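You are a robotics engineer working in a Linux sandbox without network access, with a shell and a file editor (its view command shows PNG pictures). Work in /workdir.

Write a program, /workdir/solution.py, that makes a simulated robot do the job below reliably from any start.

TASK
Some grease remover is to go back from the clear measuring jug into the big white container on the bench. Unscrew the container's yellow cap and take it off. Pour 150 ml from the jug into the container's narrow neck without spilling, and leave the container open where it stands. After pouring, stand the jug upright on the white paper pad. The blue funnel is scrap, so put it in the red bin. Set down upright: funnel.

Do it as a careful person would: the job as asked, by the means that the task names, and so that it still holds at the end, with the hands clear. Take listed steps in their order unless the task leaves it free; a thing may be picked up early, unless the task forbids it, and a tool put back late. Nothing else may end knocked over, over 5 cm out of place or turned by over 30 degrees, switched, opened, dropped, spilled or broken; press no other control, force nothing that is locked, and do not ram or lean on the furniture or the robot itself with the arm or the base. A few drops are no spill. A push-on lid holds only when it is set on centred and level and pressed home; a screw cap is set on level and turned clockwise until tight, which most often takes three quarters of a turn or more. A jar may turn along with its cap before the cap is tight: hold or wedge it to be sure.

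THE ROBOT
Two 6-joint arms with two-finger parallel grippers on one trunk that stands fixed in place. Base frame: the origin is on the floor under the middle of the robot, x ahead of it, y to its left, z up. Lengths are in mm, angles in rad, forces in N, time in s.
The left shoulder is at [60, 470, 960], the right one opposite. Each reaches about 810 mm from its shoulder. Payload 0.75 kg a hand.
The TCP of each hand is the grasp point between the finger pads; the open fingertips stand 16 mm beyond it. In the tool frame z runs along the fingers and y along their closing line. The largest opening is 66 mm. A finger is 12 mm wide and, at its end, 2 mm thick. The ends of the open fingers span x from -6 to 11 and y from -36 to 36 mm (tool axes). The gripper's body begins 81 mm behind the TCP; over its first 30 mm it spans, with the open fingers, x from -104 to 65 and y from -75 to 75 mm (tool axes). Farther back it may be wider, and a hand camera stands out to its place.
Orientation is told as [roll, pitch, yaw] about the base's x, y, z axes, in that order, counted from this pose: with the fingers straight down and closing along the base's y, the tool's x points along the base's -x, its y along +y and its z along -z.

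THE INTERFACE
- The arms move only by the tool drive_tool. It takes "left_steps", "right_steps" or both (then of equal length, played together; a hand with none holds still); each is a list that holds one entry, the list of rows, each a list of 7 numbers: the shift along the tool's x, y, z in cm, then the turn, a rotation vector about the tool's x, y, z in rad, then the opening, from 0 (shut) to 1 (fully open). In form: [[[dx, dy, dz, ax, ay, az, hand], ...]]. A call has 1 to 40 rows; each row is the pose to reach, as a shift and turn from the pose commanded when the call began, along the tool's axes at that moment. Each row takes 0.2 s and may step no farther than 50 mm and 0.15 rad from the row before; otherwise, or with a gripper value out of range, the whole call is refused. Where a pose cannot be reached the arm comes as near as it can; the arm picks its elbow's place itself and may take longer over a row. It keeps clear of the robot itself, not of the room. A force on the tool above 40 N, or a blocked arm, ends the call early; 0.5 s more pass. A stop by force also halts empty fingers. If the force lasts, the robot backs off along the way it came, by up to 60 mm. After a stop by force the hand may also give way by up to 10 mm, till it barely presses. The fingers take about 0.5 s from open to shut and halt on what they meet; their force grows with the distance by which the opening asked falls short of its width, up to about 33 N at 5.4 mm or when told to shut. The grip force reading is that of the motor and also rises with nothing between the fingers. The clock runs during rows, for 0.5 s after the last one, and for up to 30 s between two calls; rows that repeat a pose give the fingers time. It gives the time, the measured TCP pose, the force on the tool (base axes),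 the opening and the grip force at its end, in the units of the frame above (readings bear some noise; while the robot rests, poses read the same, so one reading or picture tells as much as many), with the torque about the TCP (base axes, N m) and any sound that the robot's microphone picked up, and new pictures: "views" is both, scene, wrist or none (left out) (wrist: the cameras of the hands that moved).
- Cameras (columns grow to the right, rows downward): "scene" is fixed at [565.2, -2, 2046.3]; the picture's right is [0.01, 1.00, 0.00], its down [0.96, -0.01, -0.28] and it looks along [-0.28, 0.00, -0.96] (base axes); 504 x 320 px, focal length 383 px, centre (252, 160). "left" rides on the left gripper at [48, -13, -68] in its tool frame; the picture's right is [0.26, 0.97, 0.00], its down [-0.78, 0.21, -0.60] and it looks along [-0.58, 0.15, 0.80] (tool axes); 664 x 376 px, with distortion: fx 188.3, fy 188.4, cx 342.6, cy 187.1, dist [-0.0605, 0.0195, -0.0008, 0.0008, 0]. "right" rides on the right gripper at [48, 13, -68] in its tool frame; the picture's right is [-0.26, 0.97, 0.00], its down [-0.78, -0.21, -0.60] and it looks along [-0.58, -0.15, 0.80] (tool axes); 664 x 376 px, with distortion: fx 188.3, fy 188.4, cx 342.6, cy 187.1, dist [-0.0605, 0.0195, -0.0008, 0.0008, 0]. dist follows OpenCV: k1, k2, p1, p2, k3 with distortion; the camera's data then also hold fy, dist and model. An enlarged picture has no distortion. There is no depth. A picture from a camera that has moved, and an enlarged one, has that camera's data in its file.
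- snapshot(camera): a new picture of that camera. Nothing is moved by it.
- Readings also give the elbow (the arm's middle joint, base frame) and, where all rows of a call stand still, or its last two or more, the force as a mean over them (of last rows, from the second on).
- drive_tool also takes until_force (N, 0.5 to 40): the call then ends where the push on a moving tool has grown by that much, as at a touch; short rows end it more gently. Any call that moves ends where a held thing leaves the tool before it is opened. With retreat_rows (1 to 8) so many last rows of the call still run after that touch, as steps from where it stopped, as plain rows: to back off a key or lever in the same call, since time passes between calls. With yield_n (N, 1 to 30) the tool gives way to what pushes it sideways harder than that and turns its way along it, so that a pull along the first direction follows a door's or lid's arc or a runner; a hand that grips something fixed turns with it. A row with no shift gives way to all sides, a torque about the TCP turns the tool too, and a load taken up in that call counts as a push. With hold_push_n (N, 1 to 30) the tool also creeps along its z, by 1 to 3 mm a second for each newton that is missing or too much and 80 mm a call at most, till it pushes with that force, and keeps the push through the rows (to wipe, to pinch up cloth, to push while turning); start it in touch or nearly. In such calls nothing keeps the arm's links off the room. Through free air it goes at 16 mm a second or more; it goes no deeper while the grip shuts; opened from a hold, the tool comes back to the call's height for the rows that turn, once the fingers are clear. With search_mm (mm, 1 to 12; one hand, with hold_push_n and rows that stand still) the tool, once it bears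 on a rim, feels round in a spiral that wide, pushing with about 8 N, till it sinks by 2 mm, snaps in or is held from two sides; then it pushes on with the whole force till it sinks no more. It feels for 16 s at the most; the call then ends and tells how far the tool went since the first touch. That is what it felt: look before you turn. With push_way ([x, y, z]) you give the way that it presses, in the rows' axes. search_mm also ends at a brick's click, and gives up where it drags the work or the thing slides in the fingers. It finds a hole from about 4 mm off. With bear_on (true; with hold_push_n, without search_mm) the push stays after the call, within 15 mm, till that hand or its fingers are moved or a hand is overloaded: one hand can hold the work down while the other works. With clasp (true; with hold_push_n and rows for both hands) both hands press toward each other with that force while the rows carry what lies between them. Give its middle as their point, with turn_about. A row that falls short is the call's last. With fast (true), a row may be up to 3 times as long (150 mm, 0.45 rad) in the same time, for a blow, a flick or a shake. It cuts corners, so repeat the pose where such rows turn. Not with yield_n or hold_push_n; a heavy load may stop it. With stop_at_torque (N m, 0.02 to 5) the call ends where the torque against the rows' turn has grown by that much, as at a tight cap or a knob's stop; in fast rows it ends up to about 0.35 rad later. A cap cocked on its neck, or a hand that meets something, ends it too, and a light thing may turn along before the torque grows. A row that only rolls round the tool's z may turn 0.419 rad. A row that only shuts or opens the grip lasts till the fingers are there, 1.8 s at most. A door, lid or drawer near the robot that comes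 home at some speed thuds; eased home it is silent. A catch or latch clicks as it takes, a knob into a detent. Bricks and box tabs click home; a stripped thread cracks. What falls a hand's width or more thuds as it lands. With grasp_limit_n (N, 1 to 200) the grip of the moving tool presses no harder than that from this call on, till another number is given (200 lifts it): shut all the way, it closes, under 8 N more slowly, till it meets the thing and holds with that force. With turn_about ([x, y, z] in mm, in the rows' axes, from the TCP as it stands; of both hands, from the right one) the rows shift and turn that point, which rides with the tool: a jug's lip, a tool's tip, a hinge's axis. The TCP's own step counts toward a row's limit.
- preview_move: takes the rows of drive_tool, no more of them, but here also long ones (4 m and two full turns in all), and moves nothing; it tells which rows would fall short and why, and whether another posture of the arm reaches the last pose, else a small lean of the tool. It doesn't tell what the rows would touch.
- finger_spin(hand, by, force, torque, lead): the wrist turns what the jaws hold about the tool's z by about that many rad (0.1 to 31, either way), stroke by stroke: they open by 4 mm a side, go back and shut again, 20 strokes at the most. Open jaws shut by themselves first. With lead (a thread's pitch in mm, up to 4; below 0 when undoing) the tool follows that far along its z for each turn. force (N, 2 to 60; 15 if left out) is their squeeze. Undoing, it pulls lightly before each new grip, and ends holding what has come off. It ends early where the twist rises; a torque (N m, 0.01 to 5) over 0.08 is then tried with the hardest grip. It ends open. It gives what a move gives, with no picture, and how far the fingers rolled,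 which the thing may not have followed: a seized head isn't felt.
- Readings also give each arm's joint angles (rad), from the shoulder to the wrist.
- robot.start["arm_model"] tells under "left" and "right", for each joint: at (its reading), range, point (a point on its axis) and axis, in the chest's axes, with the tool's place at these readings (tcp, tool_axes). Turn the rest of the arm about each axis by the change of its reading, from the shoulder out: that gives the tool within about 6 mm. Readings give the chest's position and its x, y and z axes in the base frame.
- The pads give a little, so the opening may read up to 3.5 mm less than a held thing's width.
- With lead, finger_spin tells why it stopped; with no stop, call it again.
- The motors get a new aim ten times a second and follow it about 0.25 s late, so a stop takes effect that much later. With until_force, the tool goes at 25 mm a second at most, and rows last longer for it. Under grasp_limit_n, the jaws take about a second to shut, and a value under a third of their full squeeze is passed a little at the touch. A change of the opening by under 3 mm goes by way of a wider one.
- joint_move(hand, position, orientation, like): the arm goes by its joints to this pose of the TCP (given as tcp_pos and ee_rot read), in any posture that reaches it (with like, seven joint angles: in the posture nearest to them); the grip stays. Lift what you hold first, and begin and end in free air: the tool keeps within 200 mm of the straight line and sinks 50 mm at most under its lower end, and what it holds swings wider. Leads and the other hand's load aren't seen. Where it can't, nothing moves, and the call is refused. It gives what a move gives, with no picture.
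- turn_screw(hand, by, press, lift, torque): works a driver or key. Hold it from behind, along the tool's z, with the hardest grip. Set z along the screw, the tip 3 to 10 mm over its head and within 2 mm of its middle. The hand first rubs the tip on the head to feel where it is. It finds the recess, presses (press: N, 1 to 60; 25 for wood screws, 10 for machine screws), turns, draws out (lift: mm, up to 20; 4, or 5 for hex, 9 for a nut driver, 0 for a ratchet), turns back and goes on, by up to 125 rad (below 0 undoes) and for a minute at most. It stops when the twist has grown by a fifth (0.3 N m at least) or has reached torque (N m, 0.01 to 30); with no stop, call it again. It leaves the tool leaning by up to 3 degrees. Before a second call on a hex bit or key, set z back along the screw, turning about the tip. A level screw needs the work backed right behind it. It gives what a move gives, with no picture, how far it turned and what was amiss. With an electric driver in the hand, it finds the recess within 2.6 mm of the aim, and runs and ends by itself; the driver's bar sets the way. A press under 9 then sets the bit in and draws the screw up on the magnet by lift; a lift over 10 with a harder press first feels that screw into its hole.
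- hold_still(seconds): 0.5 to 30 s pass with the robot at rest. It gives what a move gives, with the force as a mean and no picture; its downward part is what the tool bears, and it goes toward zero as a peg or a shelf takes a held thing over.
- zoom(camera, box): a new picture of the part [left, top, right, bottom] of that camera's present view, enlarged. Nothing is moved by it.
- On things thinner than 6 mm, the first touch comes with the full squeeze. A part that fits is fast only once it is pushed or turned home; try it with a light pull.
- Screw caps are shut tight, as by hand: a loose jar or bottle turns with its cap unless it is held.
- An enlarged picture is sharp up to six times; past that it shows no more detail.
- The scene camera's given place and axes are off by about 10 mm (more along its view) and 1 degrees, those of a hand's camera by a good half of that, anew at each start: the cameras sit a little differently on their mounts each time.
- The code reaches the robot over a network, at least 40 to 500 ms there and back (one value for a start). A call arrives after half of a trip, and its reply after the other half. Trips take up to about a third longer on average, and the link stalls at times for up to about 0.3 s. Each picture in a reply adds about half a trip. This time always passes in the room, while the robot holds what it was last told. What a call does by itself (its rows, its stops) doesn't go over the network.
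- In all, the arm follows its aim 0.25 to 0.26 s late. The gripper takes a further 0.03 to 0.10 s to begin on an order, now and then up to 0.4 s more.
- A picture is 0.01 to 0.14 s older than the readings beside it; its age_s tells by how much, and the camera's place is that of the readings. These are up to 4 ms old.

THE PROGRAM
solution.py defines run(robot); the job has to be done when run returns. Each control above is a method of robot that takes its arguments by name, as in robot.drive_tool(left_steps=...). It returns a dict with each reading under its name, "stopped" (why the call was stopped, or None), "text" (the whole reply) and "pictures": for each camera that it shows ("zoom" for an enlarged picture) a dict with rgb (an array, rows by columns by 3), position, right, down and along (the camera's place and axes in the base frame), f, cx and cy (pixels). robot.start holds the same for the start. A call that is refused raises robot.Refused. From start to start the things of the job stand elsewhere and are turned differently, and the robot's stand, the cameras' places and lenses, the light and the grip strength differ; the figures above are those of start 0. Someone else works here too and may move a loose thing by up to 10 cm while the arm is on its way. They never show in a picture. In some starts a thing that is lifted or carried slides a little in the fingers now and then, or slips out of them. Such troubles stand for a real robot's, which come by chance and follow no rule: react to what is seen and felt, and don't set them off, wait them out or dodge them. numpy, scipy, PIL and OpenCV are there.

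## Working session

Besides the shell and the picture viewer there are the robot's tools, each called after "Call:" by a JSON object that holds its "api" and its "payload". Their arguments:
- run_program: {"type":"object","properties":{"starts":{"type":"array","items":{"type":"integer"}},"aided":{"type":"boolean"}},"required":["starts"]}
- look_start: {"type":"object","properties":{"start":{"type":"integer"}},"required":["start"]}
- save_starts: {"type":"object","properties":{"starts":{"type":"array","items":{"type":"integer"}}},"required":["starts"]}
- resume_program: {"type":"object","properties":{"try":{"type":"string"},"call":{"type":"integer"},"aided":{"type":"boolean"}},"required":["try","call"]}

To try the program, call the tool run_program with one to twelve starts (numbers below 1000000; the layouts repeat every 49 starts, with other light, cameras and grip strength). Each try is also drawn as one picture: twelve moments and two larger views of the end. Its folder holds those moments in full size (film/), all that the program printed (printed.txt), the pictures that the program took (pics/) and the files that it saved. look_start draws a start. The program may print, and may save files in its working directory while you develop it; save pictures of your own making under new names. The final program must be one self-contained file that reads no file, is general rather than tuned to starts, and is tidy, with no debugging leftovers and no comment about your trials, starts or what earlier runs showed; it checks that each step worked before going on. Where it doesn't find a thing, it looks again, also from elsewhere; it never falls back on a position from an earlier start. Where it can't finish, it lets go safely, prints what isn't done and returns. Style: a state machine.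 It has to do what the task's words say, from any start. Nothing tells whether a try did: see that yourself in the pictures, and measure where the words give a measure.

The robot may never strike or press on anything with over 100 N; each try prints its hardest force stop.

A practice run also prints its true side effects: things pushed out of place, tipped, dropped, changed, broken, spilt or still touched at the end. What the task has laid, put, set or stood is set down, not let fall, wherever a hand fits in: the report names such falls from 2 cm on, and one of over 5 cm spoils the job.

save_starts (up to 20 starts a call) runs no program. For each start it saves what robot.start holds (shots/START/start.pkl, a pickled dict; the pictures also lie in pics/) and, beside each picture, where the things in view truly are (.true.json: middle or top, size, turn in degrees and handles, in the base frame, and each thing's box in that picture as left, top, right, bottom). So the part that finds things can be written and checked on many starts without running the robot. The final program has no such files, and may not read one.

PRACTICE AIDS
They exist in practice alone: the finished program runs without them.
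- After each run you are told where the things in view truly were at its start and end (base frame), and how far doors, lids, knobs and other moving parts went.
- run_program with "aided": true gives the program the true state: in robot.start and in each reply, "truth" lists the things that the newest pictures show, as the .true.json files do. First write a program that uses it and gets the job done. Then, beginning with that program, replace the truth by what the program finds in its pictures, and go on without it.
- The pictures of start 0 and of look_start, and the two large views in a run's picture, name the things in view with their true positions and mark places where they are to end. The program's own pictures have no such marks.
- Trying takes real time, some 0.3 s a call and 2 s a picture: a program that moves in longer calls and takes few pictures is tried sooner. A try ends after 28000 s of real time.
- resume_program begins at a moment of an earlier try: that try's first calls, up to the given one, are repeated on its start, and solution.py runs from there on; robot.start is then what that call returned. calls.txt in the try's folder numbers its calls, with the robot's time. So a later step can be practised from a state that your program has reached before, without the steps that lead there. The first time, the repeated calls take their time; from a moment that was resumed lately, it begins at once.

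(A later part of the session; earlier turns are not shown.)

View /workdir/pics/ends.png

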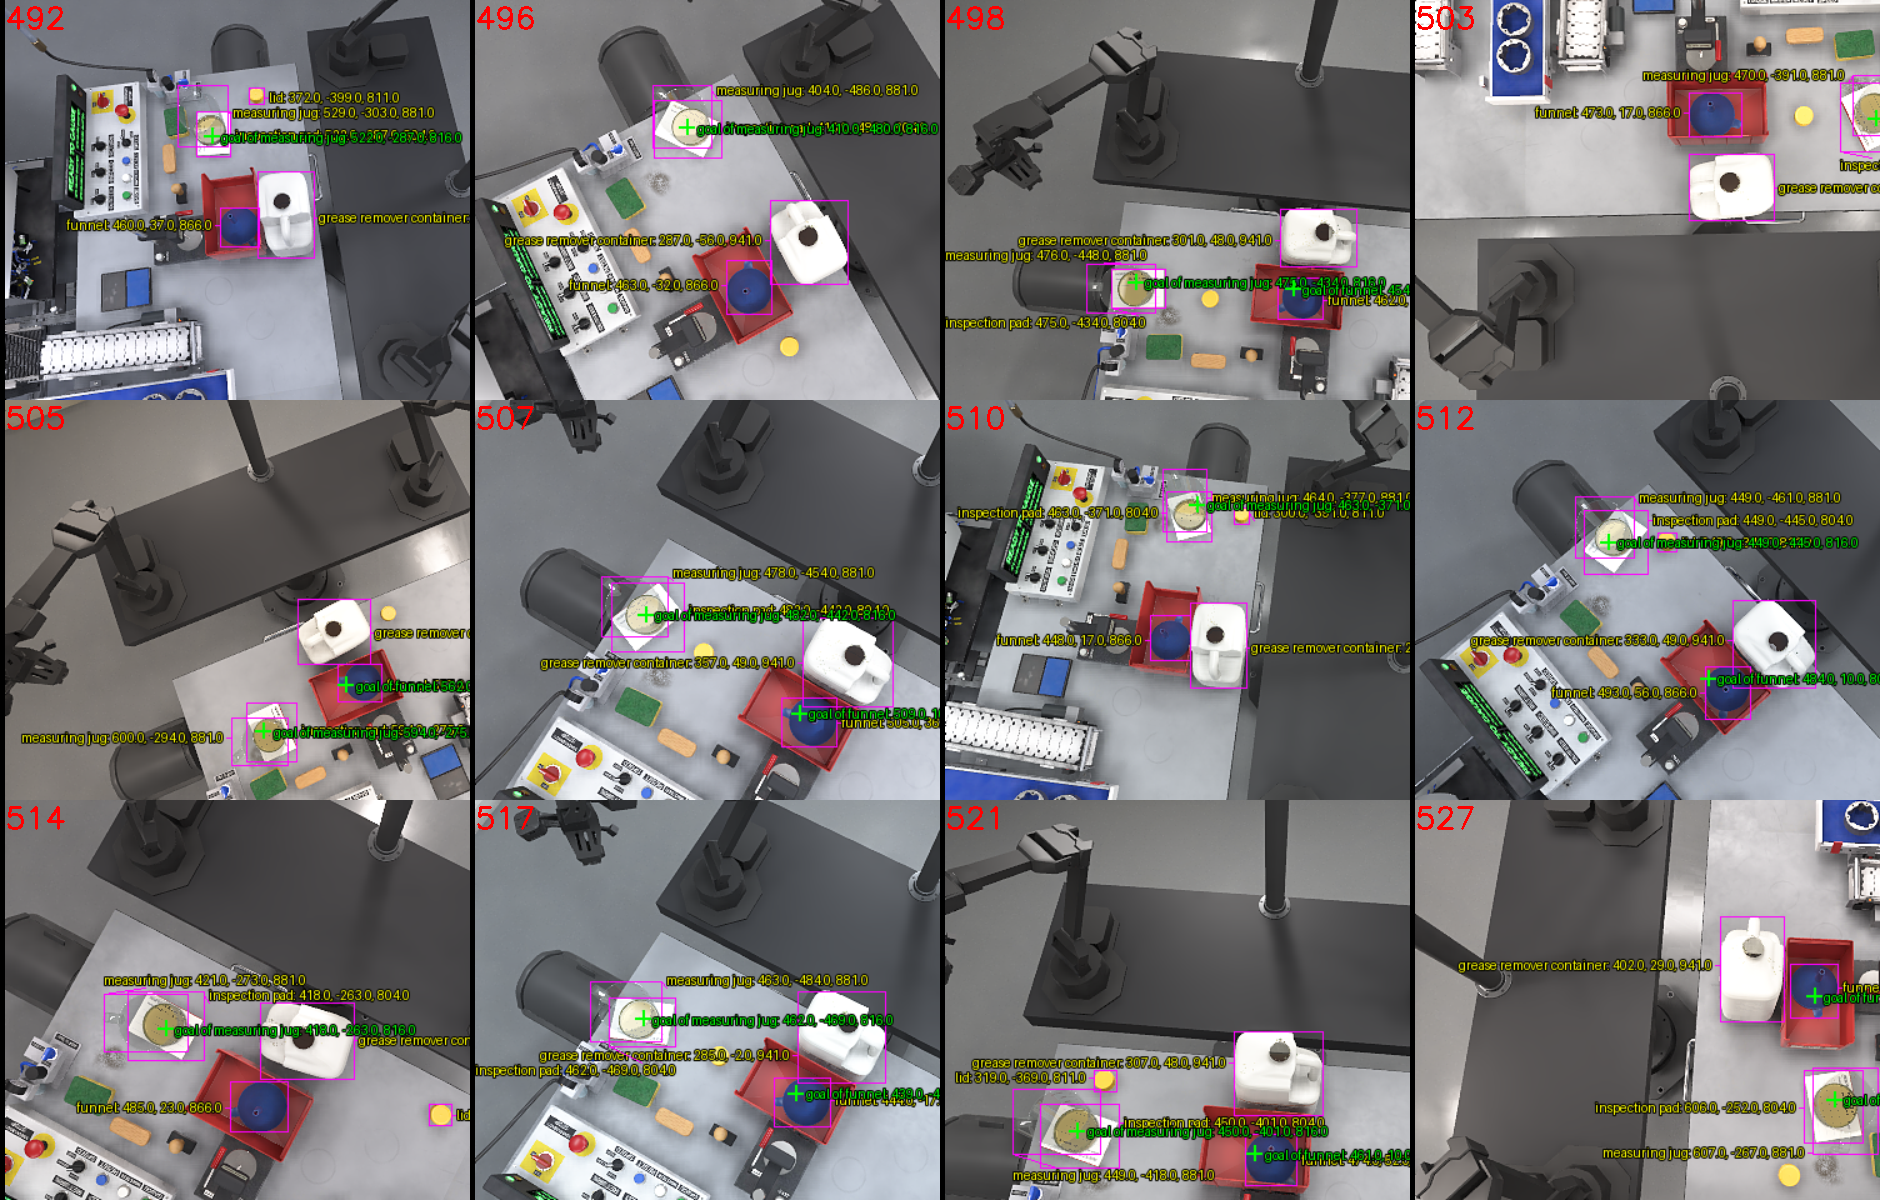

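View /workdir/pics/sheet.png

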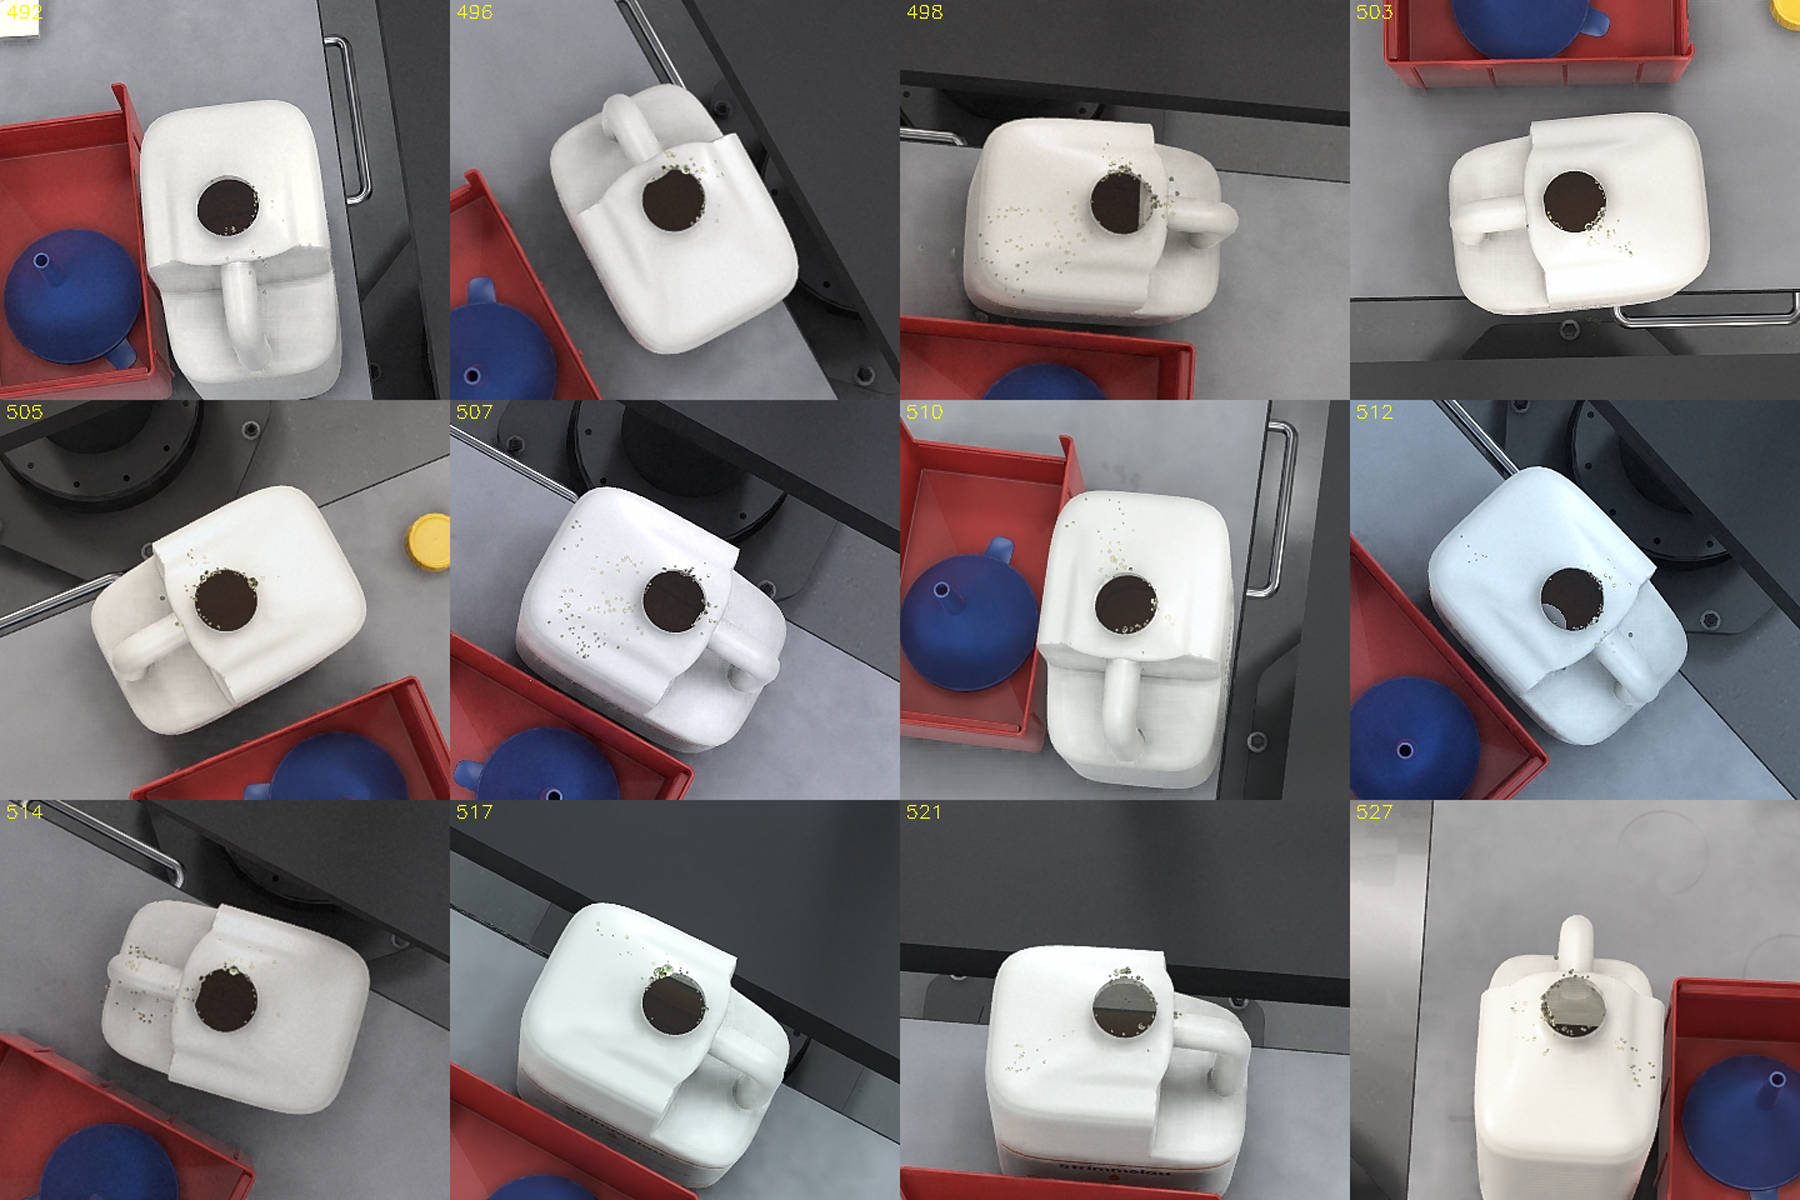

